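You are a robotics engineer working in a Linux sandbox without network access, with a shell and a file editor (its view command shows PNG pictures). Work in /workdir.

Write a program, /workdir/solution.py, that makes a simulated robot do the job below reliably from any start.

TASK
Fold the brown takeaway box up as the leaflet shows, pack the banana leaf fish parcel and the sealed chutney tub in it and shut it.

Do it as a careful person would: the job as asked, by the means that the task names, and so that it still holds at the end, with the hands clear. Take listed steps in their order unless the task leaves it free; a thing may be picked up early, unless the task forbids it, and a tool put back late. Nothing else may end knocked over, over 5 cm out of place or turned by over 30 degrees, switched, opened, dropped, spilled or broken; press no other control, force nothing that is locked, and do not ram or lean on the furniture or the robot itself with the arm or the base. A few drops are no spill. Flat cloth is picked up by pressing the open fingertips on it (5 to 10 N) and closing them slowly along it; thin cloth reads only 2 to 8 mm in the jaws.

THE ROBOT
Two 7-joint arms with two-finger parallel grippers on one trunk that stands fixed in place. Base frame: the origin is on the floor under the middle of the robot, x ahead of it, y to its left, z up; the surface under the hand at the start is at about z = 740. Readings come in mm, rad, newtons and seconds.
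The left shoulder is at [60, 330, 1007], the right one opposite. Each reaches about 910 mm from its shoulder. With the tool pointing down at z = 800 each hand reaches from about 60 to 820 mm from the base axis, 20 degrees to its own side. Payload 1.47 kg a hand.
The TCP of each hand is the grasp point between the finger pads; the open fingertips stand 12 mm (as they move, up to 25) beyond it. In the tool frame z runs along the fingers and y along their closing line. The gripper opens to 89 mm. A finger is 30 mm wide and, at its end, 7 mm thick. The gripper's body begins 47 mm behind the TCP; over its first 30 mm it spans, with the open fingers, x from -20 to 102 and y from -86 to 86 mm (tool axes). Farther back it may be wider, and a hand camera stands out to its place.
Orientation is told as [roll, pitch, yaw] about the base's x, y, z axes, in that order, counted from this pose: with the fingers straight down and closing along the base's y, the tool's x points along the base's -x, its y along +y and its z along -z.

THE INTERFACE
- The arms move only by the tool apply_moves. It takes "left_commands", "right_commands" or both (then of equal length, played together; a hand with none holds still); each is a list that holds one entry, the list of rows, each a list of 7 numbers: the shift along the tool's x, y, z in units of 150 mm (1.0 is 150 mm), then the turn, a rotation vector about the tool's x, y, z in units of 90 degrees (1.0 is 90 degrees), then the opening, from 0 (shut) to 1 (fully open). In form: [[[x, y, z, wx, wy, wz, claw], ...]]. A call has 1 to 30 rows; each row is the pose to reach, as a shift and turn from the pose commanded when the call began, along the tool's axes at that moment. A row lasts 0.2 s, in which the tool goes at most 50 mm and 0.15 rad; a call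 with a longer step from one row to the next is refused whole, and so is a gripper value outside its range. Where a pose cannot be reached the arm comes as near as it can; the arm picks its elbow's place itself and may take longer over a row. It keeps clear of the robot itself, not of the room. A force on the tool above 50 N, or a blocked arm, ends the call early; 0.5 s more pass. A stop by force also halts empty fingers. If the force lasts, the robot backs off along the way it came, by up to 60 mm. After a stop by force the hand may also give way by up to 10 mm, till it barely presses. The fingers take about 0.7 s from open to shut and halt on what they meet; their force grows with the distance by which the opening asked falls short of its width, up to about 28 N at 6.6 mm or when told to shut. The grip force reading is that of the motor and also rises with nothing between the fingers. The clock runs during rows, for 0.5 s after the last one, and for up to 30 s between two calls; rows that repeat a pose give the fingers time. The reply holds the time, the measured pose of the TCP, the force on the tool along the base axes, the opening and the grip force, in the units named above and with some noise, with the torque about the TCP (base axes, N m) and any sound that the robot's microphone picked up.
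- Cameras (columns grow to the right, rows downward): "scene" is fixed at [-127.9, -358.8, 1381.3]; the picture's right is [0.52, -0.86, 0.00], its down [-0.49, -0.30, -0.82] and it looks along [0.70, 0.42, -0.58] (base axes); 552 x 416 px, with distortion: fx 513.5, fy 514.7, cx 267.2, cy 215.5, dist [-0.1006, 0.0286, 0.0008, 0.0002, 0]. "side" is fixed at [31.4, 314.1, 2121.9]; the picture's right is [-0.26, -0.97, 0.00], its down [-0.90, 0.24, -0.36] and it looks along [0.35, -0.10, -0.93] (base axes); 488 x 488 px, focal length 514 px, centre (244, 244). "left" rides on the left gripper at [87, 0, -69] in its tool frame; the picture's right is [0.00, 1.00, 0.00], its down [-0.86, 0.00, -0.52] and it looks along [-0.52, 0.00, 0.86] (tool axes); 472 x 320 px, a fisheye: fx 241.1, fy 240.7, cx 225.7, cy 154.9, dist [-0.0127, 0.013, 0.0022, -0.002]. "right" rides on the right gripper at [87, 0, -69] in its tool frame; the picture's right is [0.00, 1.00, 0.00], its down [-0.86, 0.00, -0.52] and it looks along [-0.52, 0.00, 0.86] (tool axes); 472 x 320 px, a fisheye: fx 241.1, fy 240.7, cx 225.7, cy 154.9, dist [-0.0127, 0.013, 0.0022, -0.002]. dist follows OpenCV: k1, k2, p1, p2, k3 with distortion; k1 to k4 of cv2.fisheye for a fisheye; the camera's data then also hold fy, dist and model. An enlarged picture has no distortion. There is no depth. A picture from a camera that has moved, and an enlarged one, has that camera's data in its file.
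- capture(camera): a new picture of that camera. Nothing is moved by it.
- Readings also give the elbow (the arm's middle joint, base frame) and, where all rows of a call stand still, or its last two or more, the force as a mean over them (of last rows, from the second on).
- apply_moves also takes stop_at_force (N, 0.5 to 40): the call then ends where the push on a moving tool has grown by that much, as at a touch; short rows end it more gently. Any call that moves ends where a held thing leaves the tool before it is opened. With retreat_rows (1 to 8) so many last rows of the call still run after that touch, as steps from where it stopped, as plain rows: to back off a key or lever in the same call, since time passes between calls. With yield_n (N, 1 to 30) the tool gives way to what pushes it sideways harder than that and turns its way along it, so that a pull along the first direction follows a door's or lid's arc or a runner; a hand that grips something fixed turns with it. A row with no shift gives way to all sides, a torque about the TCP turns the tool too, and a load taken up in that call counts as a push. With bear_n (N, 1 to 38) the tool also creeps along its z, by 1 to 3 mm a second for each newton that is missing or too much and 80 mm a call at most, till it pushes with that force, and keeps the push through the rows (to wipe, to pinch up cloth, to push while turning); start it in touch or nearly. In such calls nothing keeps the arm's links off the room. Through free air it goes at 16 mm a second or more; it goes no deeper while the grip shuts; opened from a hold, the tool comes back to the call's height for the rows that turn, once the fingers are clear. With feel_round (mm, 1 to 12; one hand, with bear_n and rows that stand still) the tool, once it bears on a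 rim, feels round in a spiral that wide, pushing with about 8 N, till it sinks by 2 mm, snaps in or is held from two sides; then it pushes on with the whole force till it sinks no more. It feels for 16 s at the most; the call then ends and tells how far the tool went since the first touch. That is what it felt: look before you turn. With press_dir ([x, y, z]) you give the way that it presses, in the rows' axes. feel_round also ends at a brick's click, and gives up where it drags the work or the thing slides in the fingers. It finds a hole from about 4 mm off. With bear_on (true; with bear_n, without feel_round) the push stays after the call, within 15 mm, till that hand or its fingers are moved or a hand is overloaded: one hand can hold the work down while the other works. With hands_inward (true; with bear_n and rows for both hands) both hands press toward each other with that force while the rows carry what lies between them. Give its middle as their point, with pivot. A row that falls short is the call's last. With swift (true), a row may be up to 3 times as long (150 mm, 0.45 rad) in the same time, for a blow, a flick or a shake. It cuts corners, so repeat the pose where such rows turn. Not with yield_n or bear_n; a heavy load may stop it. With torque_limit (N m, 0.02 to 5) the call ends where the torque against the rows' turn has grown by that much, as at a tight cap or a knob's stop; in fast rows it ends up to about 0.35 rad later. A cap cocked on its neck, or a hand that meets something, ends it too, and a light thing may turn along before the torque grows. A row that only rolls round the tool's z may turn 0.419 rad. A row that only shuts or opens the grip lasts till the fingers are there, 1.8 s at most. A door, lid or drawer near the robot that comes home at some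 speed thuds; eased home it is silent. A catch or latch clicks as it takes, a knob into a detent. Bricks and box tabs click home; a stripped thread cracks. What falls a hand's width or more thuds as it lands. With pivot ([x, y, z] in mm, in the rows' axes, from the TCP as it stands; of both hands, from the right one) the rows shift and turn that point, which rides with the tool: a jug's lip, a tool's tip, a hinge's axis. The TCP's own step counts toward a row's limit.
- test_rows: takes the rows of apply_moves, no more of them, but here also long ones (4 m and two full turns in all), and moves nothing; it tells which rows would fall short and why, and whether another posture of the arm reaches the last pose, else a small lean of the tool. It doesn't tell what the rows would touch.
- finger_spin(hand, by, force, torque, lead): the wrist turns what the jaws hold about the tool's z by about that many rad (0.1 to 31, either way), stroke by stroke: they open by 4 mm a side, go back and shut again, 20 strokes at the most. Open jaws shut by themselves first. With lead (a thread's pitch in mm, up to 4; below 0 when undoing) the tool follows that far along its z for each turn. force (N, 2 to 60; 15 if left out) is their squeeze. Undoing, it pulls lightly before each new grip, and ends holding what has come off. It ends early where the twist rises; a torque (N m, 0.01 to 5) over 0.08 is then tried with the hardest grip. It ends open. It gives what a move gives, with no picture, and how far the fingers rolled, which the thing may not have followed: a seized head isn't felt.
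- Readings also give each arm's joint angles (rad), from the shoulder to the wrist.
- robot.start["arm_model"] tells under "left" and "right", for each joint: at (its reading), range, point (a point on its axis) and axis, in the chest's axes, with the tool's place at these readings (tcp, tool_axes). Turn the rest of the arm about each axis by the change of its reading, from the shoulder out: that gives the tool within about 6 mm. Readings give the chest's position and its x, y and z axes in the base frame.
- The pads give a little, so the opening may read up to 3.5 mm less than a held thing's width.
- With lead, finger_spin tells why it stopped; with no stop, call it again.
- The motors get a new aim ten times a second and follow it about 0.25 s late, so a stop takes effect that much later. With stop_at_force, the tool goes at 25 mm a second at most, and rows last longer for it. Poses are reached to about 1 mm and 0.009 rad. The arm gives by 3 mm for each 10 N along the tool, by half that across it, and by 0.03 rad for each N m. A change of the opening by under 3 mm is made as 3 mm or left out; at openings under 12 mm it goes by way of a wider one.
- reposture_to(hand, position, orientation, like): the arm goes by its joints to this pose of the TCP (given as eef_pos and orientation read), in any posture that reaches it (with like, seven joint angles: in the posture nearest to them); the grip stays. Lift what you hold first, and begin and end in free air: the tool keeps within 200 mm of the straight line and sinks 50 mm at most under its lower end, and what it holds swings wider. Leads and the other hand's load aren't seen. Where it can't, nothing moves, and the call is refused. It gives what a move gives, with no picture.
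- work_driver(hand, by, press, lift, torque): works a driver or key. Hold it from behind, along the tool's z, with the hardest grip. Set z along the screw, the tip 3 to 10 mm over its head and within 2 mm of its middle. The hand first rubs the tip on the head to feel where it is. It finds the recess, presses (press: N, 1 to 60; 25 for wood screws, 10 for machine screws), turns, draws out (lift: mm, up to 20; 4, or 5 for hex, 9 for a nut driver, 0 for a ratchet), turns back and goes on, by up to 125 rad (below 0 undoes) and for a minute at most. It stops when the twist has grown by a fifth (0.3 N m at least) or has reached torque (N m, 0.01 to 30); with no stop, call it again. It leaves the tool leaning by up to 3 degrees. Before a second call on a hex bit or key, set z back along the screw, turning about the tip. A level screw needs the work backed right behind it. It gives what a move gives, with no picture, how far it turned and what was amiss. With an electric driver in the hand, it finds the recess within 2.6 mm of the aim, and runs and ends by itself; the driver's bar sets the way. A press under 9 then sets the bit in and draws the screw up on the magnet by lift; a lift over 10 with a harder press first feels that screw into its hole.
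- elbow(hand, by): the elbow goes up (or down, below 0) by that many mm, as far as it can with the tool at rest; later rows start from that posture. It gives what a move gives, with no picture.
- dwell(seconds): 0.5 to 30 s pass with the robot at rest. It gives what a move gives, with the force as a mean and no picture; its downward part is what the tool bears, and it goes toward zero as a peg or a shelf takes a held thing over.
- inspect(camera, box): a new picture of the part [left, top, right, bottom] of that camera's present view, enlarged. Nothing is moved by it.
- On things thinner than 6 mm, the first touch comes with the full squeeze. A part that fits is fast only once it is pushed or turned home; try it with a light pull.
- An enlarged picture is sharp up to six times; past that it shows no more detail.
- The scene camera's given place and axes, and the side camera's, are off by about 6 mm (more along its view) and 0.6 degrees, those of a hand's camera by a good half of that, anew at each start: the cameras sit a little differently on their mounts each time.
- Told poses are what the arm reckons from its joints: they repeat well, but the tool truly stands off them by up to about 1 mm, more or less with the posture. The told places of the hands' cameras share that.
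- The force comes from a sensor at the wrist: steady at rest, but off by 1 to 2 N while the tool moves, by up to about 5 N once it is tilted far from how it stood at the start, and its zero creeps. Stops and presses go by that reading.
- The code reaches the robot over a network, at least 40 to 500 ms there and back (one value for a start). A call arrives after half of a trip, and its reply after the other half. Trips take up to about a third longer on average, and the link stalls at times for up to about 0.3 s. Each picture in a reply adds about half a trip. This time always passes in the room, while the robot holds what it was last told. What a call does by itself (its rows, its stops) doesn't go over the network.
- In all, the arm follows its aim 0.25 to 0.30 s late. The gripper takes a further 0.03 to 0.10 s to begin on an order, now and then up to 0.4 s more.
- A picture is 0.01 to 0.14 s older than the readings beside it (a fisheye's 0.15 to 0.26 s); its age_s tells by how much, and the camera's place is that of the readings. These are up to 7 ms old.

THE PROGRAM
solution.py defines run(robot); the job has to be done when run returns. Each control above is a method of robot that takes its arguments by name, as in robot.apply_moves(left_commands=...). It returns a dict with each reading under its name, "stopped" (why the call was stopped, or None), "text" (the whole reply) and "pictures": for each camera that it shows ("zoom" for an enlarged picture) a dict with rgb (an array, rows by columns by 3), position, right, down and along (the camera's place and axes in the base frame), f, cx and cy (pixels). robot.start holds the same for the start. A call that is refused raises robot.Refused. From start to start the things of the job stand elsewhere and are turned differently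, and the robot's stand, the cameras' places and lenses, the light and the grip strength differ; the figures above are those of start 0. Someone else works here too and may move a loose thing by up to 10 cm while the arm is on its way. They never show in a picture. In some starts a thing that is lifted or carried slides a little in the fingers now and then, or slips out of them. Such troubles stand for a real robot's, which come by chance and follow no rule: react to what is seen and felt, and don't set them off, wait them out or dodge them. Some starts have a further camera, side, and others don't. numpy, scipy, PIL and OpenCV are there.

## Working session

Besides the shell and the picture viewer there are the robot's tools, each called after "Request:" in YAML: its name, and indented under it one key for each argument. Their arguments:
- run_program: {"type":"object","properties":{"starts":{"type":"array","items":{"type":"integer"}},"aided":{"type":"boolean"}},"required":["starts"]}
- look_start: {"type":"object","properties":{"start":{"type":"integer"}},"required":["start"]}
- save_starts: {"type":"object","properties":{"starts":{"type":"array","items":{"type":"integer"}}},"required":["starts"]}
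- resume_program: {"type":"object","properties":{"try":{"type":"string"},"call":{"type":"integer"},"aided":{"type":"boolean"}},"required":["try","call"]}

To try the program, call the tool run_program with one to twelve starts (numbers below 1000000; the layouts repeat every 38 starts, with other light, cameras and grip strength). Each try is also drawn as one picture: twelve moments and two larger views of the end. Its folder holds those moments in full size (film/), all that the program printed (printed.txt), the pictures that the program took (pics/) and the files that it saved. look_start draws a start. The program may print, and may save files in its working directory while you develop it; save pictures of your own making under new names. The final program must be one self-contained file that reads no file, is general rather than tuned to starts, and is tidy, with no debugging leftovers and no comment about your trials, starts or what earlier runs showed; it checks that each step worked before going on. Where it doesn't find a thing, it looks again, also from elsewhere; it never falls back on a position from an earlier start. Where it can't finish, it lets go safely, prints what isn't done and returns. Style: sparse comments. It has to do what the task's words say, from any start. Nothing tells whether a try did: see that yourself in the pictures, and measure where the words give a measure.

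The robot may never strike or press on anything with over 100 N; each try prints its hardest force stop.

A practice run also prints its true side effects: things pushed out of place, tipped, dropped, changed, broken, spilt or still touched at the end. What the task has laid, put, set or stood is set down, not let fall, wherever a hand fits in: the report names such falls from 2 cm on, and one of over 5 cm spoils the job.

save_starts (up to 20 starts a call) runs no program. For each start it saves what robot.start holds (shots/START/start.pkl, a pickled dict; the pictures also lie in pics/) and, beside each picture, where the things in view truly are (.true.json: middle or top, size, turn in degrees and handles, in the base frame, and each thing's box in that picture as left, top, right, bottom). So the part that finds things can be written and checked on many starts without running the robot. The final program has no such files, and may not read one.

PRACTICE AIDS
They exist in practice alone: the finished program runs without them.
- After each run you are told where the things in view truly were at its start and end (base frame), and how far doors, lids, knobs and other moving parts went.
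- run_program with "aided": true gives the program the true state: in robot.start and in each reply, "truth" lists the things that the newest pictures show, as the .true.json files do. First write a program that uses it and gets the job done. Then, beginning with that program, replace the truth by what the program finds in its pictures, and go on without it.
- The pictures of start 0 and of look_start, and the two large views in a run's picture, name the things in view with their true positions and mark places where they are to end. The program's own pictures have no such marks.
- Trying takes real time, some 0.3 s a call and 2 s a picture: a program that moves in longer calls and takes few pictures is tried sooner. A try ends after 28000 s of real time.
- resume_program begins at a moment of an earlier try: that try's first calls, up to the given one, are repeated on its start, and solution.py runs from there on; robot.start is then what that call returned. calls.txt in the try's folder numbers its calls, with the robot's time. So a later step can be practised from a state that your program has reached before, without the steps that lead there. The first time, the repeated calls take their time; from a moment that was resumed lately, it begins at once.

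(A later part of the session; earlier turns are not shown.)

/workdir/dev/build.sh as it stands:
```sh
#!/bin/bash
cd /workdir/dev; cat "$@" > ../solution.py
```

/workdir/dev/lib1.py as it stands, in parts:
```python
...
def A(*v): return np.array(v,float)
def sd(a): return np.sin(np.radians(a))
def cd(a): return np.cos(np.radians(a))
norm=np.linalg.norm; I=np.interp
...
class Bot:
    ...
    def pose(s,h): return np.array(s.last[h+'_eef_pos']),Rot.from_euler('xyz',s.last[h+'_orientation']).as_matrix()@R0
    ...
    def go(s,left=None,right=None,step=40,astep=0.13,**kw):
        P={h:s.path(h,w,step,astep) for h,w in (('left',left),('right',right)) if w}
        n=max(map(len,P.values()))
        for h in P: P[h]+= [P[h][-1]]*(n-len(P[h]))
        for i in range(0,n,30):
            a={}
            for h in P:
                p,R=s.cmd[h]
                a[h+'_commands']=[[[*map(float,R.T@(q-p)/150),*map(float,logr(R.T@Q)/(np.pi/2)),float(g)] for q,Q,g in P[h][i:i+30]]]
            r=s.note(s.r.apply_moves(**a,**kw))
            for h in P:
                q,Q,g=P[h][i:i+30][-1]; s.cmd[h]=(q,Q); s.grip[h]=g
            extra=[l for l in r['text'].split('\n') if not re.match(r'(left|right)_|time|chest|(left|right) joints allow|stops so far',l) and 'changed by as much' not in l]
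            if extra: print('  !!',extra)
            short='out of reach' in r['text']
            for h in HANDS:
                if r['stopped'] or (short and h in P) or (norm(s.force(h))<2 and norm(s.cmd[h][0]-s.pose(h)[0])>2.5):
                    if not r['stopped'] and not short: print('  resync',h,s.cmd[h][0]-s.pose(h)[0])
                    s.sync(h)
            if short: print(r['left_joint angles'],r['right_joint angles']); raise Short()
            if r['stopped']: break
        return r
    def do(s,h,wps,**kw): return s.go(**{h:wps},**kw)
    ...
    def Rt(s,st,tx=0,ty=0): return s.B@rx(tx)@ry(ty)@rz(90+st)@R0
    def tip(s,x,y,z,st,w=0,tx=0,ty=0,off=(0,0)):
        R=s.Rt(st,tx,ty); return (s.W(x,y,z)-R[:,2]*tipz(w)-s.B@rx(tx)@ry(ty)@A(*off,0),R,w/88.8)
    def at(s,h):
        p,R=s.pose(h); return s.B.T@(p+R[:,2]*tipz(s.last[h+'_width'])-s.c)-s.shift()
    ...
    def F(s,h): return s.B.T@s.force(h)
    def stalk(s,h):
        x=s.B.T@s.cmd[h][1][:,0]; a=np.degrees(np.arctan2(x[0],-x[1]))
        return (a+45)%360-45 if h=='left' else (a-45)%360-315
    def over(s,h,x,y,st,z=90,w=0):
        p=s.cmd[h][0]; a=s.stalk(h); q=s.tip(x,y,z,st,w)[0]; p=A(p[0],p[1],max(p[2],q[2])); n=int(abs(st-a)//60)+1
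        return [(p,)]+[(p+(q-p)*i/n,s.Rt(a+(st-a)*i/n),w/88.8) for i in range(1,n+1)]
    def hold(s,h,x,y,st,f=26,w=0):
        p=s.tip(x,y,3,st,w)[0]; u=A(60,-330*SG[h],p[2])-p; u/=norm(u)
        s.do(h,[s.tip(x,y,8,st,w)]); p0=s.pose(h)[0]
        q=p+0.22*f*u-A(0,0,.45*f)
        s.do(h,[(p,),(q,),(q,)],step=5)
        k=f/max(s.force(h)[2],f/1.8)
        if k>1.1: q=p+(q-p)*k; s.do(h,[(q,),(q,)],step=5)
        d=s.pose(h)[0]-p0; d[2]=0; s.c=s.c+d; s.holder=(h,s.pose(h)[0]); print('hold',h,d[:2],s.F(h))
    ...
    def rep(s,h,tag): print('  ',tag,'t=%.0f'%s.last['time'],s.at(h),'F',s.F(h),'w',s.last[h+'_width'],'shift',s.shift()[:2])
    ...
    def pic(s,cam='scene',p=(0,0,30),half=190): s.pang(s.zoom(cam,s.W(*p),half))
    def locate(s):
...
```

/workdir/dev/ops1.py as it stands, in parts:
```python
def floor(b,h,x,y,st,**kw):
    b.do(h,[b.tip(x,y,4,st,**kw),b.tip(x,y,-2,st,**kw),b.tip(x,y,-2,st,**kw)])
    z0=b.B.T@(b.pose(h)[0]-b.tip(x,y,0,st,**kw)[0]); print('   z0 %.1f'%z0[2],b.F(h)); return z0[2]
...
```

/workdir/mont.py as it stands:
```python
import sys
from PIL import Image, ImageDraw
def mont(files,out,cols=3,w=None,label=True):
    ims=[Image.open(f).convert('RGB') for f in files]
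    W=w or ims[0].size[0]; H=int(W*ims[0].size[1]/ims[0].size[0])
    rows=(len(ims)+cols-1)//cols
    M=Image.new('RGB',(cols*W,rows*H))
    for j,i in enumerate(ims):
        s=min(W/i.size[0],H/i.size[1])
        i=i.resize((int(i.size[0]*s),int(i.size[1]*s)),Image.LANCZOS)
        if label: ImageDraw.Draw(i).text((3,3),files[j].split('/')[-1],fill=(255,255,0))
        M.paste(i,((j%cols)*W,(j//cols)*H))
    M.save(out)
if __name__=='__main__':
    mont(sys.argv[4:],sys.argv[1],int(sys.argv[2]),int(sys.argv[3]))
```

Request:
run_program:
  starts: [28]
  aided: true

```text
start 28: the program ran to its end; ended at 126 s after 69 calls; force stops 0; side effects: fish box is still touched; picture: runs/015_start28/film.png
truly, at the start (base frame, mm): brown takeaway box middle [394.0, 131.0, 741.0], turned -92.0 degrees; banana leaf fish parcel middle [328.0, -192.0, 758.0], turned 137.0 degrees; brown takeaway box inside top [396.0, 131.0, 743.0], turned -92.0 degrees; sealed chutney tub middle [393.0, -122.0, 760.0], turned 137.0 degrees; small steel tray middle [352.0, -166.0, 746.0], turned 137.0 degrees; brown takeaway box back wall middle [506.0, 127.0, 741.0], turned to -0.0 degrees (shut 90.0, open 0.0); brown takeaway box right back ear middle [501.0, 4.0, 741.0], turned to 0.0 degrees (shut 90.0, open 0.0); brown takeaway box right side middle [390.0, 7.0, 741.0], turned to 0.0 degrees (shut 90.0, open 0.0); brown takeaway box left side middle [398.0, 255.0, 741.0], turned to 0.0 degrees (shut 90.0, open 0.0); brown takeaway box left back ear middle [509.0, 251.0, 741.0], turned to 0.0 degrees (shut 90.0, open 0.0); brown takeaway box front wall middle [282.0, 135.0, 741.0], turned to -0.0 degrees (shut 90.0, open 0.0); brown takeaway box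 left front ear middle [286.0, 259.0, 741.0], turned to -0.0 degrees (shut 90.0, open 0.0); brown takeaway box lid middle [612.0, 124.0, 741.0], turned to 0.0 degrees (shut 90.0, open 0.0); brown takeaway box wall top middle [254.0, 136.0, 741.0], turned to -0.0 degrees (shut 90.0, open 0.0); brown takeaway box right front ear middle [277.0, 11.0, 741.0], turned to -0.0 degrees (shut 90.0, open 0.0); brown takeaway box right lid wing middle [612.0, 10.0, 741.0], turned to 0.0 degrees (shut 90.0, open 0.0)
truly, at the end (base frame, mm): brown takeaway box middle [397.0, 129.0, 741.0], turned -91.0 degrees; banana leaf fish parcel middle [328.0, -192.0, 758.0], turned 137.0 degrees; brown takeaway box inside top [399.0, 129.0, 743.0], turned -91.0 degrees; sealed chutney tub middle [393.0, -122.0, 760.0], turned 137.0 degrees; brown takeaway box left side middle [399.0, 238.0, 764.0], turned to 65.6 degrees (shut 90.0, open 0.0); brown takeaway box left back ear middle [492.0, 212.0, 775.0], turned to 69.7 degrees (shut 90.0, open 0.0); brown takeaway box back wall middle [509.0, 127.0, 741.0], turned to 0.0 degrees (shut 90.0, open 0.0); brown takeaway box left front ear middle [305.0, 215.0, 776.0], turned to 69.0 degrees (shut 90.0, open 0.0); brown takeaway box right front ear middle [301.0, 47.0, 775.0], turned to 68.1 degrees (shut 90.0, open 0.0); brown takeaway box right side middle [395.0, 20.0, 765.0], turned to 66.4 degrees (shut 90.0, open 0.0); brown takeaway box front wall middle [285.0, 131.0, 742.0], turned to 0.3 degrees (shut 90.0, open 0.0); brown takeaway box right back ear middle [489.0, 42.0, 775.0], turned to 68.2 degrees (shut 90.0, open 0.0); brown takeaway box wall top middle [257.0, 132.0, 742.0], turned to 1.0 degrees (shut 90.0, open 0.0);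 brown takeaway box left lid wing middle [621.0, 238.0, 742.0], turned to 0.0 degrees (shut 90.0, open 0.0); brown takeaway box lid middle [615.0, 124.0, 742.0], turned to -0.0 degrees (shut 90.0, open 0.0); brown takeaway box inner wall middle [229.0, 133.0, 743.0], turned to 1.1 degrees (shut 90.0, open 0.0)
truly, parts that move: brown takeaway box back wall turns from 90 (shut) to 0 (open) degrees: -0 at the start, -0 to 0.1 on the way, 0 at the end; brown takeaway box right back ear turns from 90 (shut) to 0 (open) degrees: 0 at the start, -0.1 to 132.7 on the way, 68.2 at the end; brown takeaway box right side turns from 90 (shut) to 0 (open) degrees: 0 at the start, 0 to 134.1 on the way, 66.4 at the end; brown takeaway box left side turns from 90 (shut) to 0 (open) degrees: 0 at the start, 0 to 132.6 on the way, 65.6 at the end; brown takeaway box left back ear turns from 90 (shut) to 0 (open) degrees: 0 at the start, 0 to 135.3 on the way, 69.7 at the end; brown takeaway box front wall turns from 90 (shut) to 0 (open) degrees: -0 at the start, -0 to 0.4 on the way, 0.3 at the end; brown takeaway box left front ear turns from 90 (shut) to 0 (open) degrees: -0 at the start, -0 to 134.2 on the way, 69 at the end; brown takeaway box lid turns from 90 (shut) to 0 (open) degrees: 0 at the start, -0.1 to 0 on the way, -0 at the end
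1.0], -92.0, 0) BW=0 FW=0 IW=0 L=0 LBE=69 LFE=69 LLW=0 LS=65 RBE=0 RFE=0 RS=71 WT=0
hold left [-0.4  0.6] [-0.3 -2.  22.3]
   ear t=80 [57.  61.4 13.9] F [-0.9 -0.   0.4] w 0.0 shift [-0.   0.1]
   ear t=89 [ 56.9 -62.   13.2] F [-0.3 -0.2  0.3] w 0.0 shift [-0.   0.2]
    ([394.0, 130.0, 741.0], -92.0, 0) BW=0 FW=0 IW=0 L=0 LBE=69 LFE=69 LLW=0 LS=65 RBE=68 RFE=68 RS=66 WT=0
    ([394.0, 130.0, 741.0], -92.0, 0) BW=0 FW=0 IW=0 L=0 LBE=69 LFE=69 LLW=0 LS=65 RBE=68 RFE=68 RS=66 WT=0
hold left [-0.5  0. ] [-2.1 -2.8 25.7]
   z0 -1.8 [-0.3 -0.8  2.2]
   0 t=102 [  49.8 -172.8   -0.2] F [ 1.6 -9.1  4.8] w 42.0 shift [-0.   0.3]
  !! ['stopped in row 3 (right hand): the held thing left the tool; the commanded pose is now the measured one']
   15 t=104 [  51.9 -169.9   12. ] F [ 0.1  0.3 -0.1] w 39.9 shift [-0.   0.2]
    ([397.0, 129.0, 741.0], -91.0, 0) BW=0 FW=0 IW=1 L=0 LBE=69 LFE=69 LLW=0 LS=65 RBE=68 RFE=68 RS=66 WT=1
   30 t=106 [  49.3 -156.1   53. ] F [ 0.1 -0.1  0. ] w 39.9 shift [0.2 0.9]
    ([397.0, 129.0, 741.0], -91.0, 0) BW=0 FW=0 IW=1 L=0 LBE=69 LFE=69 LLW=0 LS=65 RBE=68 RFE=68 RS=66 WT=1
   60 t=109 [  49.3 -119.5   89.6] F [-0.1 -0.2  0. ] w 39.9 shift [0.2 1. ]
    ([397.0, 129.0, 741.0], -91.0, 0) BW=0 FW=0 IW=1 L=0 LBE=69 LFE=69 LLW=0 LS=65 RBE=68 RFE=68 RS=66 WT=1
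   90 t=112 [ 49.2 -68.3 103.5] F [ 0.2 -0.1  0.3] w 39.9 shift [0.2 1. ]
    ([397.0, 129.0, 741.0], -91.0, 0) BW=0 FW=0 IW=1 L=0 LBE=69 LFE=69 LLW=0 LS=65 RBE=68 RFE=68 RS=66 WT=1
   30 t=115 [ 48.5 -42.1  92.4] F [0.1 0.3 0.1] w 39.9 shift [0.2 1. ]
    ([397.0, 129.0, 741.0], -91.0, 0) BW=0 FW=0 IW=1 L=0 LBE=69 LFE=69 LLW=0 LS=65 RBE=68 RFE=68 RS=66 WT=1
   60 t=117 [ 49.1 -26.7  72.6] F [ 0.  -0.1  0.4] w 39.9 shift [0.2 1. ]
    ([397.0, 129.0, 741.0], -91.0, 0) BW=0 FW=0 IW=1 L=0 LBE=69 LFE=69 LLW=0 LS=65 RBE=68 RFE=68 RS=66 WT=1
   90 t=120 [ 49.3 -19.   50.9] F [-0.   0.2  0.2] w 39.9 shift [0.2 1. ]
    ([397.0, 129.0, 741.0], -91.0, 0) BW=0 FW=0 IW=1 L=0 LBE=69 LFE=69 LLW=0 LS=65 RBE=68 RFE=68 RS=66 WT=1
   120 t=122 [ 48.7 -25.4  28.2] F [-0.2  0.2  0.2] w 39.9 shift [0.2 1. ]
    ([397.0, 129.0, 741.0], -91.0, 0) BW=0 FW=0 IW=1 L=0 LBE=69 LFE=69 LLW=0 LS=65 RBE=68 RFE=68 RS=66 WT=1
   140 t=124 [ 48.3 -34.9  17. ] F [-0.2  0.1  0.2] w 39.9 shift [0.2 1. ]
    ([397.0, 129.0, 741.0], -91.0, 0) BW=0 FW=0 IW=1 L=0 LBE=69 LFE=69 LLW=0 LS=65 RBE=68 RFE=68 RS=66 WT=1
    ([397.0, 129.0, 741.0], -91.0, 0) BW=0 FW=0 IW=1 L=0 LBE=69 LFE=69 LLW=0 LS=65 RBE=68 RFE=68 RS=66 WT=1
```

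```bash
cd /workdir; cat runs/015_start28/calls.txt | tr '\n' ';' | sed 's/apply_moves/m/g'; ls runs/015_start28/pics | grep png | tr '\n' ' '; python3 mont.py pics/a.png 2 620 runs/015_start28/pics/0{43,50,52}_zoom.png runs/015_start28/film/09*.png
```

```text
1 0.1 s capture;2 6.1 s reposture_to;3 12.5 s reposture_to;4 14.0 s m;5 14.9 s m;6 16.6 s m;7 17.7 s m;8 19.0 s m;9 20.7 s m;10 27.4 s m;11 28.7 s m;12 30.6 s m;13 30.8 s capture;14 32.8 s m;15 34.1 s m;16 35.8 s m;17 37.1 s m;18 38.4 s m;19 40.1 s m;20 46.9 s m;21 48.1 s m;22 48.3 s inspect;23 50.5 s m;24 55.4 s m;25 57.0 s m;26 59.2 s m;27 64.2 s m;28 65.7 s m;29 67.5 s m;30 67.7 s capture;31 69.3 s m;32 70.6 s m;33 72.3 s m;34 73.4 s m;35 75.6 s m;36 80.5 s m;37 82.0 s m;38 84.3 s m;39 89.2 s m;40 90.7 s m;41 92.6 s m;42 92.7 s inspect;43 93.0 s capture;44 95.0 s m;45 96.3 s m;46 98.0 s m;47 99.1 s m;48 100.5 s m;49 102.4 s m;50 103.9 s m;51 104.1 s inspect;52 106.1 s m;53 106.2 s inspect;54 109.3 s m;55 109.5 s inspect;56 112.5 s m;57 112.7 s inspect;58 114.8 s m;59 115.0 s inspect;60 117.2 s m;61 117.4 s inspect;62 119.6 s m;63 119.7 s inspect;64 121.9 s m;65 122.1 s inspect;66 123.9 s m;67 124.0 s inspect;68 125.8 s m;69 126.0 s inspect;000_left.png 000_right.png 000_scene.png 000_side.png 001_side.png 017_side.png 029_zoom.png 039_side.png 055_zoom.png 056_side.png 066_zoom.png 069_zoom.png 071_zoom.png 074_zoom.png 076_zoom.png 078_zoom.png 081_zoom.png 083_zoom.png 085_zoom.png 087_zoom.png Traceback (most recent call last):
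  File "/workdir/mont.py", line 15, in <module>
    mont(sys.argv[4:],sys.argv[1],int(sys.argv[2]),int(sys.argv[3]))
    ~~~~^^^^^^^^^^^^^^^^^^^^^^^^^^^^^^^^^^^^^^^^^^^^^^^^^^^^^^^^^^^^
  File "/workdir/mont.py", line 4, in mont
    ims=[Image.open(f).convert('RGB') for f in files]
         ~~~~~~~~~~^^^
    fp = builtins.open(filename, "rb")
FileNotFoundError: [Errno 2] No such file or directory: 'runs/015_start28/pics/043_zoom.png'
```

```bash
cd /workdir; python3 mont.py pics/a.png 2 620 runs/015_start28/pics/0{55,66,69}_zoom.png runs/015_start28/film/09*.png; grep -n "" runs/015_start28/printed.txt | head -24 | cut -c1-150
```

```text
1:    ([394.0, 131.0, 741.0], -92.0, 0) BW=0 FW=0 L=0 LBE=0 LFE=0 LS=0 RBE=0 RFE=0 RLW=0 RS=0 WT=0
2:hold left [-0.3 -0.1] [-2.  -2.5 25. ]
3:   z0 -0.3 [ 1.2 -1.1  5.4]
4:   0 t=21 [164.4   0.3  -0. ] F [15.8 -2.8  9.3] w 0.0 shift [0. 0.]
5:   136 t=27 [80.7  0.8 37.3] F [-2.   0.3  6.6] w 0.0 shift [-0.2  0.1]
6:    ([394.0, 131.0, 741.0], -92.0, 0) BW=0 FW=0 IW=0 LBE=0 LFE=0 LS=0 RBE=0 RFE=0 RLW=0 RS=71 WT=0
7:hold right [-0.6 -0.7] [ 1.2 -0.5 26.2]
8:   z0 0.4 [-0.8 -1.5  5.8]
9:   0 t=40 [-164.6   -0.9    0.6] F [-18.1  -0.2   2.7] w 0.0 shift [1.4 0.3]
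10:   136 t=47 [-86.2  -0.5  34.7] F [-1.5  0.2  2.4] w 0.0 shift [1.9 0.4]
11:    ([394.0, 129.0, 741.0], -92.0, 0) BW=0 FW=0 IW=0 L=0 LBE=0 LFE=0 LS=70 RBE=0 RFE=0 RLW=0 RS=71 WT=0
12:   ear t=55 [-58.2 -62.3  14.5] F [ 0.6 -0.4 -0.1] w 0.0 shift [1.6 0.4]
13:   ear t=64 [-57.5  61.1  15.3] F [0.3 0.3 0. ] w 0.0 shift [1.4 0.4]
14:    ([394.0, 130.0, 741.0], -92.0, 0) BW=0 FW=0 IW=0 L=0 LBE=69 LFE=69 LLW=0 LS=65 RBE=0 RFE=0 RS=71 WT=0
15:hold left [-0.4  0.6] [-0.3 -2.  22.3]
16:   ear t=80 [57.  61.4 13.9] F [-0.9 -0.   0.4] w 0.0 shift [-0.   0.1]
17:   ear t=89 [ 56.9 -62.   13.2] F [-0.3 -0.2  0.3] w 0.0 shift [-0.   0.2]
18:    ([394.0, 130.0, 741.0], -92.0, 0) BW=0 FW=0 IW=0 L=0 LBE=69 LFE=69 LLW=0 LS=65 RBE=68 RFE=68 RS=66 WT=0
19:    ([394.0, 130.0, 741.0], -92.0, 0) BW=0 FW=0 IW=0 L=0 LBE=69 LFE=69 LLW=0 LS=65 RBE=68 RFE=68 RS=66 WT=0
20:hold left [-0.5  0. ] [-2.1 -2.8 25.7]
21:   z0 -1.8 [-0.3 -0.8  2.2]
22:   0 t=102 [  49.8 -172.8   -0.2] F [ 1.6 -9.1  4.8] w 42.0 shift [-0.   0.3]
23:  !! ['stopped in row 3 (right hand): the held thing left the tool; the commanded pose is now the measured one']
24:   15 t=104 [  51.9 -169.9   12. ] F [ 0.1  0.3 -0.1] w 39.9 shift [-0.   0.2]
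```

View /workdir/pics/a.png

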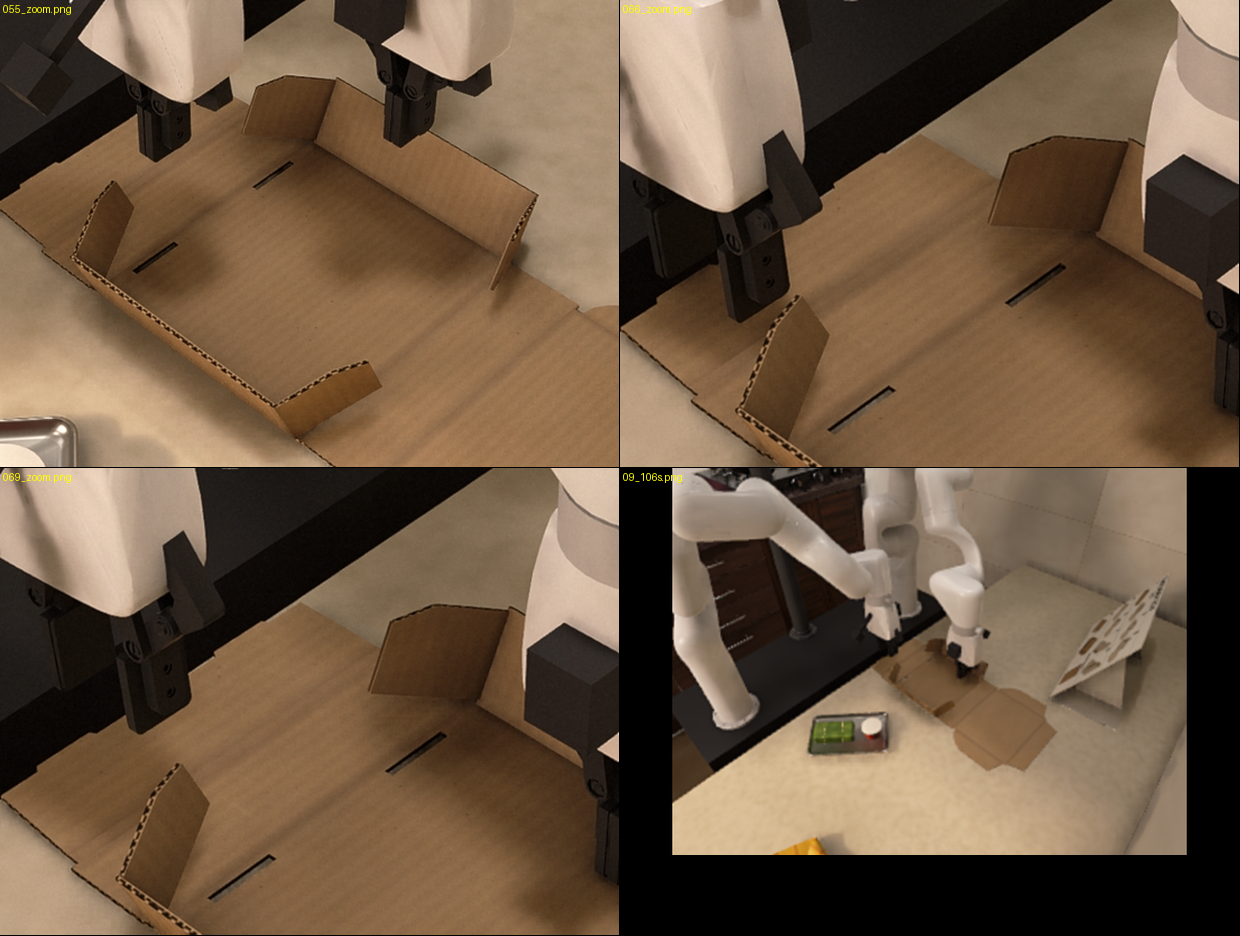

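```bash
cd /workdir; python3 - <<'E'
import re
s=open('dev/lib1.py').read()
s=s.replace('''    def hold(s,h,x,y,st,f=26,w=0):
        p=s.tip(x,y,3,st,w)[0]; u=A(60,-330*SG[h],p[2])-p; u/=norm(u)
        s.do(h,[s.tip(x,y,8,st,w)]); p0=s.pose(h)[0]''','''    def turn(s,h,st):
        p,R=s.cmd[h]; a=s.stalk(h); n=int(abs(st-a)//60)+1
        s.do(h,[(p,s.Rt(a+(st-a)*i/n)) for i in range(1,n+1)],astep=.4 if abs(R[2,2]+1)<1e-4 else .13)
    def hold(s,h,x,y,st,f=26,w=0,tx=0,ty=0):
        z=3+6*abs(sd(tx))+15*abs(sd(ty))
        p=s.tip(x,y,z,st,w,tx,ty)[0]; u=A(60,-330*SG[h],p[2])-p; u/=norm(u)
        s.do(h,[s.tip(x,y,z+5,st,w,tx,ty)]); p0=s.pose(h)[0]''')
open('dev/lib1.py','w').write(s)
E
cat > dev/e8.py <<'E'
def front(b,h,X=0):
    st=0
    z0=floor(b,h,X,-214,st); L=104.4
    def P(th):
        r=L-I(th,[0,15,40,90],[7,4,3,3]); rz_=L-I(th,[0,20,60,90],[0,2,3,3])
        return b.tip(X,-(86.6+r*cd(th)+1.45*sd(th)+16),z0+rz_*sd(th)-.6*(th==0),st)
    b.do(h,[P(0),P(0)],step=4); b.rep(h,0)
    for a,c in ((0,6),(6,15),(15,30),(30,60),(60,95)):
        b.do(h,[P(t) for t in np.linspace(a,c,int((c-a)/3)+1)[1:]]+[P(c)]); b.rep(h,c); b.pic(p=(0,-90,50),half=130)
    b.do(h,[P(t) for t in (80,65,50,40)]+[b.tip(X,-200,70,st),b.tip(X,-200,120,st)]);  b.pic(p=(0,-90,50),half=130)
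def run(robot):
    b=Bot(robot); b.locate()
    b.go(left=b.over('left',-70,55,270,120),right=b.over('right',100,-150,-270,120))
    b.turn('right',0)
    b.go(left=b.over('left',0,55,270),right=b.over('right',0,-214,0)+[b.tip(0,-214,20,0)])
    b.hold('left',0,55,270,tx=-15)
    front(b,'right')
E
dev/build.sh lib1.py ops1.py e8.py
```

```text
(no output)
```

Request:
resume_program:
  try: "015_start28"
  call: 43
  aided: true

```text
start 28: the program ran to its end; ended at 123 s after 22 calls; force stops 0; side effects: fish box is still touched; picture: runs/016_start28/film.png
truly, at the start (base frame, mm): brown takeaway box middle [394.0, 131.0, 741.0], turned -92.0 degrees; banana leaf fish parcel middle [328.0, -192.0, 758.0], turned 137.0 degrees; brown takeaway box inside top [396.0, 131.0, 743.0], turned -92.0 degrees; sealed chutney tub middle [393.0, -122.0, 760.0], turned 137.0 degrees; small steel tray middle [352.0, -166.0, 746.0], turned 137.0 degrees; brown takeaway box back wall middle [506.0, 127.0, 741.0], turned to -0.0 degrees (shut 90.0, open 0.0); brown takeaway box right back ear middle [501.0, 4.0, 741.0], turned to 0.0 degrees (shut 90.0, open 0.0); brown takeaway box right side middle [390.0, 7.0, 741.0], turned to 0.0 degrees (shut 90.0, open 0.0); brown takeaway box left side middle [398.0, 255.0, 741.0], turned to 0.0 degrees (shut 90.0, open 0.0); brown takeaway box left back ear middle [509.0, 251.0, 741.0], turned to 0.0 degrees (shut 90.0, open 0.0); brown takeaway box front wall middle [282.0, 135.0, 741.0], turned to -0.0 degrees (shut 90.0, open 0.0); brown takeaway box left front ear middle [286.0, 259.0, 741.0], turned to -0.0 degrees (shut 90.0, open 0.0); brown takeaway box lid middle [612.0, 124.0, 741.0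], turned to 0.0 degrees (shut 90.0, open 0.0); brown takeaway box wall top middle [254.0, 136.0, 741.0], turned to -0.0 degrees (shut 90.0, open 0.0); brown takeaway box right front ear middle [277.0, 11.0, 741.0], turned to -0.0 degrees (shut 90.0, open 0.0); brown takeaway box right lid wing middle [612.0, 10.0, 741.0], turned to 0.0 degrees (shut 90.0, open 0.0)
truly, at the end (base frame, mm): brown takeaway box middle [395.0, 130.0, 741.0], turned -92.0 degrees; banana leaf fish parcel middle [328.0, -192.0, 758.0], turned 137.0 degrees; brown takeaway box inside top [396.0, 130.0, 743.0], turned -92.0 degrees; sealed chutney tub middle [393.0, -122.0, 760.0], turned 137.0 degrees; brown takeaway box back wall middle [506.0, 126.0, 741.0], turned to 0.1 degrees (shut 90.0, open 0.0); brown takeaway box left back ear middle [490.0, 212.0, 775.0], turned to 69.7 degrees (shut 90.0, open 0.0); brown takeaway box right back ear middle [486.0, 42.0, 775.0], turned to 68.2 degrees (shut 90.0, open 0.0); brown takeaway box right side middle [391.0, 21.0, 765.0], turned to 66.4 degrees (shut 90.0, open 0.0); brown takeaway box left side middle [398.0, 239.0, 764.0], turned to 65.6 degrees (shut 90.0, open 0.0); brown takeaway box inner wall middle [227.0, 135.0, 742.0], turned to 0.2 degrees (shut 90.0, open 0.0); brown takeaway box wall top middle [255.0, 134.0, 742.0], turned to 0.2 degrees (shut 90.0, open 0.0); brown takeaway box lid middle [613.0, 123.0, 742.0], turned to -0.1 degrees (shut 90.0, open 0.0); brown takeaway box front wall middle [283.0, 133.0, 742.0], turned to 0.3 degrees (shut 90.0, open 0.0); brown takeaway box left front ear middle [304.0, 217.0, 776.0], turned to 69.0 degrees (shut 90.0, open 0.0); brown takeaway box right front ear middle [298.0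, 49.0, 775.0], turned to 68.1 degrees (shut 90.0, open 0.0); brown takeaway box left lid wing middle [620.0, 237.0, 742.0], turned to 0.0 degrees (shut 90.0, open 0.0)
truly, parts that move: brown takeaway box back wall turns from 90 (shut) to 0 (open) degrees: -0 at the start, -0 to 0.1 on the way, 0.1 at the end; brown takeaway box right back ear turns from 90 (shut) to 0 (open) degrees: 0 at the start, -0.1 to 132.7 on the way, 68.2 at the end; brown takeaway box right side turns from 90 (shut) to 0 (open) degrees: 0 at the start, 0 to 134.1 on the way, 66.4 at the end; brown takeaway box left side turns from 90 (shut) to 0 (open) degrees: 0 at the start, 0 to 132.6 on the way, 65.6 at the end; brown takeaway box left back ear turns from 90 (shut) to 0 (open) degrees: 0 at the start, 0 to 135.3 on the way, 69.7 at the end; brown takeaway box front wall turns from 90 (shut) to 0 (open) degrees: -0 at the start, -0 to 0.3 on the way, 0.3 at the end; brown takeaway box left front ear turns from 90 (shut) to 0 (open) degrees: -0 at the start, -0 to 134.2 on the way, 69 at the end; brown takeaway box lid turns from 90 (shut) to 0 (open) degrees: 0 at the start, -0.1 to 0 on the way, -0.1 at the end
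    ([394.0, 130.0, 741.0], -92.0, 0) BW=0 FW=0 IW=0 L=0 LBE=69 LFE=69 LLW=0 LS=65 RBE=68 RFE=68 RS=66 WT=0
hold left [-0.7  0.7] [-0.3 -2.  24.6]
   z0 -1.4 [0.1 0.2 0.4]
   0 t=108 [   0.4 -208.5   -2. ] F [  1.  -10.9   2.4] w 0.0 shift [0. 0.]
   6 t=109 [   0.4 -201.2   10. ] F [0.1 0.1 0.1] w 0.0 shift [-0.1  0.6]
    ([395.0, 130.0, 741.0], -92.0, 0) BW=0 FW=0 IW=0 L=0 LBE=69 LFE=69 LLW=0 LS=65 RBE=68 RFE=68 RS=66 WT=0
   15 t=111 [   0.  -200.6   24.8] F [-0.3 -0.   0.1] w 0.0 shift [-0.1  0.6]
    ([395.0, 130.0, 741.0], -92.0, 0) BW=0 FW=0 IW=0 L=0 LBE=69 LFE=69 LLW=0 LS=65 RBE=68 RFE=68 RS=66 WT=0
   30 t=114 [   0.6 -191.1   49.7] F [-0.   0.1  0. ] w 0.0 shift [-0.1  0.6]
    ([395.0, 130.0, 741.0], -92.0, 0) BW=0 FW=0 IW=0 L=0 LBE=69 LFE=69 LLW=0 LS=65 RBE=68 RFE=68 RS=66 WT=0
   60 t=117 [  -0.  -155.1   86.4] F [-0.1  0.1 -0.1] w 0.0 shift [-0.1  0.6]
    ([395.0, 130.0, 741.0], -92.0, 0) BW=0 FW=0 IW=0 L=0 LBE=69 LFE=69 LLW=0 LS=65 RBE=68 RFE=68 RS=66 WT=0
   95 t=120 [  0.5 -95.6  99.6] F [-0.   0.2  0.1] w 0.0 shift [-0.1  0.6]
    ([395.0, 130.0, 741.0], -92.0, 0) BW=0 FW=0 IW=0 L=0 LBE=69 LFE=69 LLW=0 LS=65 RBE=68 RFE=68 RS=66 WT=0
    ([395.0, 130.0, 741.0], -92.0, 0) BW=0 FW=0 IW=0 L=0 LBE=69 LFE=69 LLW=0 LS=65 RBE=68 RFE=68 RS=66 WT=0
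```

```bash
cd /workdir; cat runs/016_start28/calls.txt | tail -23| tr '\n' ';' | sed 's/apply_moves/m/g'; cat > dev/e8.py <<'E'
def trial(b,h,z0,pre,X=0):
    st=0; print('trial',z0,pre)
    b.do(h,[b.tip(X,-216,12,st),b.tip(X,-216,z0,st)])
    b.do(h,[b.tip(X,-209+pre,z0,st)],step=4); b.rep(h,'in')
    for dz in (1.5,3,4.5,6,9,14):
        b.do(h,[b.tip(X,-209+pre,z0+dz,st)]); b.rep(h,dz)
        if abs(b.F(h)[1])<1.5: break
    b.pic(p=(0,-190,10),half=50)
def run(robot):
    b=Bot(robot); b.locate()
    b.go(left=b.over('left',-70,55,270,120),right=b.over('right',100,-150,-270,120))
    b.turn('right',0)
    b.go(left=b.over('left',0,55,270),right=b.over('right',0,-214,0)+[b.tip(0,-214,20,0)])
    b.hold('left',0,55,270,tx=-15)
    trial(b,'right',-2,9); trial(b,'right',0.3,9); trial(b,'right',-6,9); trial(b,'right',0.3,14)
E
dev/build.sh lib1.py ops1.py e8.py
```

```text
43 93.0 s capture;44 93.3 s capture;45 94.9 s m;46 98.6 s m;47 100.9 s m;48 102.2 s m;49 103.9 s m;50 105.0 s m;51 106.3 s m;52 108.0 s m;53 109.3 s m;54 109.5 s capture;55 109.7 s inspect;56 111.3 s m;57 111.5 s inspect;58 113.5 s m;59 113.6 s inspect;60 116.6 s m;61 116.8 s inspect;62 119.9 s m;63 120.1 s inspect;64 122.3 s m;65 122.5 s inspect;
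```

Request:
resume_program:
  try: "015_start28"
  call: 43
  aided: true

```text
start 28: the program crashed; ended at 106 s after 8 calls; force stops 0; side effects: fish box is still touched; picture: runs/017_start28/film.png
truly, at the start (base frame, mm): brown takeaway box middle [394.0, 131.0, 741.0], turned -92.0 degrees; banana leaf fish parcel middle [328.0, -192.0, 758.0], turned 137.0 degrees; brown takeaway box inside top [396.0, 131.0, 743.0], turned -92.0 degrees; sealed chutney tub middle [393.0, -122.0, 760.0], turned 137.0 degrees; small steel tray middle [352.0, -166.0, 746.0], turned 137.0 degrees; brown takeaway box back wall middle [506.0, 127.0, 741.0], turned to -0.0 degrees (shut 90.0, open 0.0); brown takeaway box right back ear middle [501.0, 4.0, 741.0], turned to 0.0 degrees (shut 90.0, open 0.0); brown takeaway box right side middle [390.0, 7.0, 741.0], turned to 0.0 degrees (shut 90.0, open 0.0); brown takeaway box left side middle [398.0, 255.0, 741.0], turned to 0.0 degrees (shut 90.0, open 0.0); brown takeaway box left back ear middle [509.0, 251.0, 741.0], turned to 0.0 degrees (shut 90.0, open 0.0); brown takeaway box front wall middle [282.0, 135.0, 741.0], turned to -0.0 degrees (shut 90.0, open 0.0); brown takeaway box left front ear middle [286.0, 259.0, 741.0], turned to -0.0 degrees (shut 90.0, open 0.0); brown takeaway box lid middle [612.0, 124.0, 741.0], turned to 0.0 degrees (shut 90.0, open 0.0); brown takeaway box wall top middle [254.0, 136.0, 741.0], turned to -0.0 degrees (shut 90.0, open 0.0); brown takeaway box right front ear middle [277.0, 11.0, 741.0], turned to -0.0 degrees (shut 90.0, open 0.0); brown takeaway box right lid wing middle [612.0, 10.0, 741.0], turned to 0.0 degrees (shut 90.0, open 0.0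)
truly, at the end (base frame, mm): brown takeaway box middle [394.0, 130.0, 741.0], turned -92.0 degrees; banana leaf fish parcel middle [328.0, -192.0, 758.0], turned 137.0 degrees; brown takeaway box inside top [396.0, 130.0, 743.0], turned -92.0 degrees; sealed chutney tub middle [393.0, -122.0, 760.0], turned 137.0 degrees; brown takeaway box inner wall middle [226.0, 135.0, 742.0], turned to -0.0 degrees (shut 90.0, open 0.0); brown takeaway box back wall middle [506.0, 126.0, 741.0], turned to 0.1 degrees (shut 90.0, open 0.0); brown takeaway box wall top middle [254.0, 134.0, 742.0], turned to -0.0 degrees (shut 90.0, open 0.0); brown takeaway box left back ear middle [490.0, 212.0, 775.0], turned to 69.7 degrees (shut 90.0, open 0.0); brown takeaway box right back ear middle [485.0, 42.0, 775.0], turned to 68.2 degrees (shut 90.0, open 0.0); brown takeaway box front wall middle [282.0, 133.0, 742.0], turned to 0.0 degrees (shut 90.0, open 0.0); brown takeaway box right side middle [390.0, 21.0, 765.0], turned to 66.4 degrees (shut 90.0, open 0.0); brown takeaway box left side middle [397.0, 239.0, 764.0], turned to 65.6 degrees (shut 90.0, open 0.0); brown takeaway box left front ear middle [303.0, 217.0, 776.0], turned to 69.0 degrees (shut 90.0, open 0.0); brown takeaway box right front ear middle [297.0, 49.0, 775.0], turned to 68.2 degrees (shut 90.0, open 0.0); brown takeaway box lid middle [612.0, 123.0, 742.0], turned to -0.1 degrees (shut 90.0, open 0.0); brown takeaway box left lid wing middle [619.0, 236.0, 742.0], turned to 0.0 degrees (shut 90.0, open 0.0)
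truly, parts that move: brown takeaway box back wall turns from 90 (shut) to 0 (open) degrees: -0 at the start, -0 to 0.1 on the way, 0.1 at the end; brown takeaway box right back ear turns from 90 (shut) to 0 (open) degrees: 0 at the start, 0 to 68.2 on the way, 68.2 at the end; brown takeaway box right side turns from 90 (shut) to 0 (open) degrees: 0 at the start, 0 to 66.4 on the way, 66.4 at the end; brown takeaway box left side turns from 90 (shut) to 0 (open) degrees: 0 at the start, 0 to 65.6 on the way, 65.6 at the end; brown takeaway box left back ear turns from 90 (shut) to 0 (open) degrees: 0 at the start, 0 to 69.7 on the way, 69.7 at the end; brown takeaway box front wall turns from 90 (shut) to 0 (open) degrees: -0 at the start, -0 to -0 on the way, 0 at the end; brown takeaway box left front ear turns from 90 (shut) to 0 (open) degrees: -0 at the start, -0 to 69 on the way, 69 at the end; brown takeaway box lid turns from 90 (shut) to 0 (open) degrees: 0 at the start, -0.1 to 0 on the way, -0.1 at the end
    ([394.0, 130.0, 741.0], -92.0, 0) BW=0 FW=0 IW=0 L=0 LBE=69 LFE=69 LLW=0 LS=65 RBE=68 RFE=68 RS=66 WT=0
hold left [-0.6  0.8] [ 0.4 -1.5 26.2]
trial -2 9
  !! ["right hand out of reach, approached as far as the arm can: row 2 (row 2: the arm would meet the robot's body; short by 5.0 mm and 0.0 rad)"]
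[0.384, 0.398, 0.049, 2.122, 0.113, 0.85, 1.885] [1.201, 0.375, 0.124, 2.199, -0.089, 0.571, -1.721]
Traceback (most recent call last):
  File "solution.py", line 193, in run
    trial(b,'right',-2,9); trial(b,'right',0.3,9); trial(b,'right',-6,9); trial(b,'right',0.3,14)
    ~~~~~^^^^^^^^^^^^^^^^
  File "solution.py", line 181, in trial
    b.do(h,[b.tip(X,-216,12,st),b.tip(X,-216,z0,st)])
    ~~~~^^^^^^^^^^^^^^^^^^^^^^^^^^^^^^^^^^^^^^^^^^^^^
  File "solution.py", line 82, in do
    def do(s,h,wps,**kw): return s.go(**{h:wps},**kw)
                                 ~~~~^^^^^^^^^^^^^^^^
  File "solution.py", line 79, in go
    if short: print(r['left_joint angles'],r['right_joint angles']); raise Short()
                                                                     ^^^^^^^^^^^^^
<run_path>.Short
```

```bash
cd /workdir; cat > dev/e8.py <<'E'
def trial(b,h,z0,pre,X=0):
    st=0; print('trial',z0,pre)
    b.do(h,[b.tip(X,-216,12,st),b.tip(X,-216,z0,st)]); b.rep(h,'down')
    b.do(h,[b.tip(X,-209+pre,z0,st)],step=4); b.rep(h,'in'); z0=b.at(h)[2]
    for dz in (1.5,3,4.5,6,9,14):
        b.do(h,[b.tip(X,-209+pre,z0+dz,st)]); b.rep(h,dz)
        if abs(b.F(h)[1])<1.5: break
    b.pic(p=(0,-190,10),half=50)
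def run(robot):
    b=Bot(robot); b.locate()
    b.go(left=b.over('left',-70,55,270,120),right=b.over('right',100,-150,-270,120))
    b.turn('right',0)
    b.go(left=b.over('left',0,55,270),right=b.over('right',0,-184,0))
    b.hold('left',0,55,270,tx=-15)
    b.do('left',[(b.cmd['left'][0]+b.B@A(0,40,0),)],step=8); b.do('left',[(b.cmd['left'][0]-b.B@A(0,6,0),)]); b.rep('left','drag'); b.locate()
    trial(b,'right',-2,9); trial(b,'right',1,9); trial(b,'right',-2,14)
E
dev/build.sh lib1.py ops1.py e8.py
```

```text
(no output)
```

Request:
resume_program:
  try: "015_start28"
  call: 43
  aided: true

```text
start 28: the program ran to its end; ended at 133 s after 38 calls; force stops 0; side effects: fish box is still touched; fish box inner is still touched; picture: runs/018_start28/film.png
truly, at the start (base frame, mm): brown takeaway box middle [394.0, 131.0, 741.0], turned -92.0 degrees; banana leaf fish parcel middle [328.0, -192.0, 758.0], turned 137.0 degrees; brown takeaway box inside top [396.0, 131.0, 743.0], turned -92.0 degrees; sealed chutney tub middle [393.0, -122.0, 760.0], turned 137.0 degrees; small steel tray middle [352.0, -166.0, 746.0], turned 137.0 degrees; brown takeaway box back wall middle [506.0, 127.0, 741.0], turned to -0.0 degrees (shut 90.0, open 0.0); brown takeaway box right back ear middle [501.0, 4.0, 741.0], turned to 0.0 degrees (shut 90.0, open 0.0); brown takeaway box right side middle [390.0, 7.0, 741.0], turned to 0.0 degrees (shut 90.0, open 0.0); brown takeaway box left side middle [398.0, 255.0, 741.0], turned to 0.0 degrees (shut 90.0, open 0.0); brown takeaway box left back ear middle [509.0, 251.0, 741.0], turned to 0.0 degrees (shut 90.0, open 0.0); brown takeaway box front wall middle [282.0, 135.0, 741.0],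 turned to -0.0 degrees (shut 90.0, open 0.0); brown takeaway box left front ear middle [286.0, 259.0, 741.0], turned to -0.0 degrees (shut 90.0, open 0.0); brown takeaway box lid middle [612.0, 124.0, 741.0], turned to 0.0 degrees (shut 90.0, open 0.0); brown takeaway box wall top middle [254.0, 136.0, 741.0], turned to -0.0 degrees (shut 90.0, open 0.0); brown takeaway box right front ear middle [277.0, 11.0, 741.0], turned to -0.0 degrees (shut 90.0, open 0.0); brown takeaway box right lid wing middle [612.0, 10.0, 741.0], turned to 0.0 degrees (shut 90.0, open 0.0)
truly, at the end (base frame, mm): brown takeaway box middle [426.0, 129.0, 741.0], turned -92.0 degrees; banana leaf fish parcel middle [328.0, -192.0, 758.0], turned 137.0 degrees; brown takeaway box inside top [427.0, 129.0, 743.0], turned -92.0 degrees; sealed chutney tub middle [393.0, -122.0, 760.0], turned 137.0 degrees; brown takeaway box inner wall middle [259.0, 134.0, 751.0], turned to 3.2 degrees (shut 90.0, open 0.0); brown takeaway box back wall middle [537.0, 125.0, 741.0], turned to 0.1 degrees (shut 90.0, open 0.0); brown takeaway box wall top middle [286.0, 133.0, 746.0], turned to 3.7 degrees (shut 90.0, open 0.0); brown takeaway box left back ear middle [522.0, 211.0, 775.0], turned to 69.3 degrees (shut 90.0, open 0.0); brown takeaway box right back ear middle [517.0, 40.0, 775.0], turned to 67.8 degrees (shut 90.0, open 0.0); brown takeaway box front wall middle [314.0, 132.0, 743.0], turned to 4.5 degrees (shut 90.0, open 0.0); brown takeaway box left side middle [429.0, 238.0, 764.0], turned to 65.6 degrees (shut 90.0, open 0.0); brown takeaway box right side middle [422.0, 20.0, 765.0], turned to 66.4 degrees (shut 90.0, open 0.0); brown takeaway box left front ear middle [335.0,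 216.0, 776.0], turned to 68.2 degrees (shut 90.0, open 0.0); brown takeaway box right front ear middle [328.0, 48.0, 775.0], turned to 67.3 degrees (shut 90.0, open 0.0); brown takeaway box lid middle [644.0, 121.0, 742.0], turned to -0.1 degrees (shut 90.0, open 0.0); brown takeaway box left lid wing middle [651.0, 235.0, 742.0], turned to 0.0 degrees (shut 90.0, open 0.0)
truly, parts that move: brown takeaway box back wall turns from 90 (shut) to 0 (open) degrees: -0 at the start, -0 to 0.2 on the way, 0.1 at the end; brown takeaway box right back ear turns from 90 (shut) to 0 (open) degrees: 0 at the start, 0 to 68.2 on the way, 67.8 at the end; brown takeaway box right side turns from 90 (shut) to 0 (open) degrees: 0 at the start, 0 to 66.4 on the way, 66.4 at the end; brown takeaway box left side turns from 90 (shut) to 0 (open) degrees: 0 at the start, 0 to 65.6 on the way, 65.6 at the end; brown takeaway box left back ear turns from 90 (shut) to 0 (open) degrees: 0 at the start, 0 to 69.7 on the way, 69.3 at the end; brown takeaway box front wall turns from 90 (shut) to 0 (open) degrees: -0 at the start, -0 to 5.2 on the way, 4.5 at the end; brown takeaway box left front ear turns from 90 (shut) to 0 (open) degrees: -0 at the start, -0 to 69 on the way, 68.2 at the end; brown takeaway box lid turns from 90 (shut) to 0 (open) degrees: 0 at the start, -0.2 to 0 on the way, -0.1 at the end
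0 L=0 LBE=69 LFE=69 LLW=0 LS=65 RBE=68 RFE=68 RS=66 WT=0
hold left [-0.2  0.2] [-0.6 -1.5 24.9]
   drag t=107 [ 0.7 54.6  3.3] F [ 0.4 -3.3 23.9] w 0.0 shift [ 0.4 33.1]
    ([422.0, 129.0, 741.0], -92.0, 0) BW=0 FW=1 IW=0 L=0 LBE=69 LFE=68 LLW=0 LS=65 RBE=67 RFE=67 RS=66 WT=0
trial -2 9
   down t=108 [  -0.1 -216.2   -0.4] F [0.7 0.  4. ] w 0.0 shift [0. 0.]
   in t=110 [  -0.3 -206.7   -0.5] F [ 1.5 -9.3  6.5] w 0.0 shift [-0.   0.2]
   1.5 t=111 [  -0.  -206.4   -0.2] F [-1.  -7.8  0.7] w 0.0 shift [-0.1  0.6]
   3 t=112 [   0.5 -206.4    1.1] F [-0.7 -7.1  0. ] w 0.0 shift [-0.1  0.9]
   4.5 t=113 [   0.6 -206.3    2.6] F [-0.8 -7.3 -0.3] w 0.0 shift [-0.1  1.1]
   6 t=114 [   0.1 -206.3    3.8] F [ 0.4 -6.7 -0.1] w 0.0 shift [0.  1.5]
   9 t=114 [   0.1 -206.1    7. ] F [ 0.3 -6.5  0. ] w 0.0 shift [0.  1.6]
   14 t=115 [   0.3 -205.8   12. ] F [-1.  -5.4  0. ] w 0.0 shift [0.  1.7]
    ([423.0, 128.0, 741.0], -92.0, 0) BW=0 FW=5 IW=2 L=0 LBE=69 LFE=68 LLW=0 LS=65 RBE=67 RFE=67 RS=66 WT=2
trial 1 9
   down t=117 [   0.  -217.5    0.9] F [-0.   0.2  0.3] w 0.0 shift [0.  1.8]
   in t=118 [   0.  -206.6    0.3] F [ 1.2 -5.8  0.4] w 0.0 shift [0.  1.9]
   1.5 t=119 [  -0.1 -206.5    0.8] F [ 0.3 -5.5  0.3] w 0.0 shift [0.  1.9]
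   3 t=120 [  -0.1 -206.7    2.2] F [ 0.2 -5.5  0.2] w 0.0 shift [-0.1  2. ]
   4.5 t=121 [   0.1 -206.4    4. ] F [ 0.4 -5.2 -0.4] w 0.0 shift [-0.1  2. ]
   6 t=122 [  -0.1 -206.3    5.7] F [ 0.5 -5.1 -0.4] w 0.0 shift [-0.1  2. ]
   9 t=123 [   0.2 -205.9    8.6] F [ 0.2 -5.1 -0.3] w 0.0 shift [-0.2  1.9]
   14 t=124 [   0.2 -205.4   13.3] F [ 0.4 -5.   0. ] w 0.0 shift [-0.2  1.9]
    ([424.0, 129.0, 741.0], -92.0, 0) BW=0 FW=5 IW=2 L=0 LBE=69 LFE=68 LLW=0 LS=65 RBE=67 RFE=67 RS=66 WT=2
trial -2 14
   down t=125 [   0.1 -217.3   -0.2] F [0.5 0.  3.4] w 0.0 shift [-0.2  1.9]
   in t=127 [  -0.1 -206.3   -0.3] F [  2.  -13.2   7.8] w 0.0 shift [-0.2  2.1]
   1.5 t=128 [   0.1 -206.4   -0.2] F [ -0.4 -11.6   1.9] w 0.0 shift [-0.3  3. ]
   3 t=129 [   0.3 -206.4    1. ] F [ -0.7 -11.2   0.1] w 0.0 shift [-0.3  3.3]
   4.5 t=130 [   0.3 -206.2    2.2] F [ -0.6 -11.5   0.4] w 0.0 shift [-0.4  3.5]
   6 t=131 [   0.4 -205.9    4. ] F [-0.7 -9.4 -0.1] w 0.0 shift [-0.5  3.4]
   9 t=132 [   0.6 -205.5    6.7] F [-0.8 -9.7 -0.1] w 0.0 shift [-0.5  3.5]
   14 t=133 [   0.6 -205.    12.4] F [-0.2 -9.   0.4] w 0.0 shift [-0.5  3.6]
    ([426.0, 129.0, 741.0], -92.0, 0) BW=0 FW=4 IW=3 L=0 LBE=69 LFE=68 LLW=0 LS=65 RBE=67 RFE=67 RS=66 WT=3
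```

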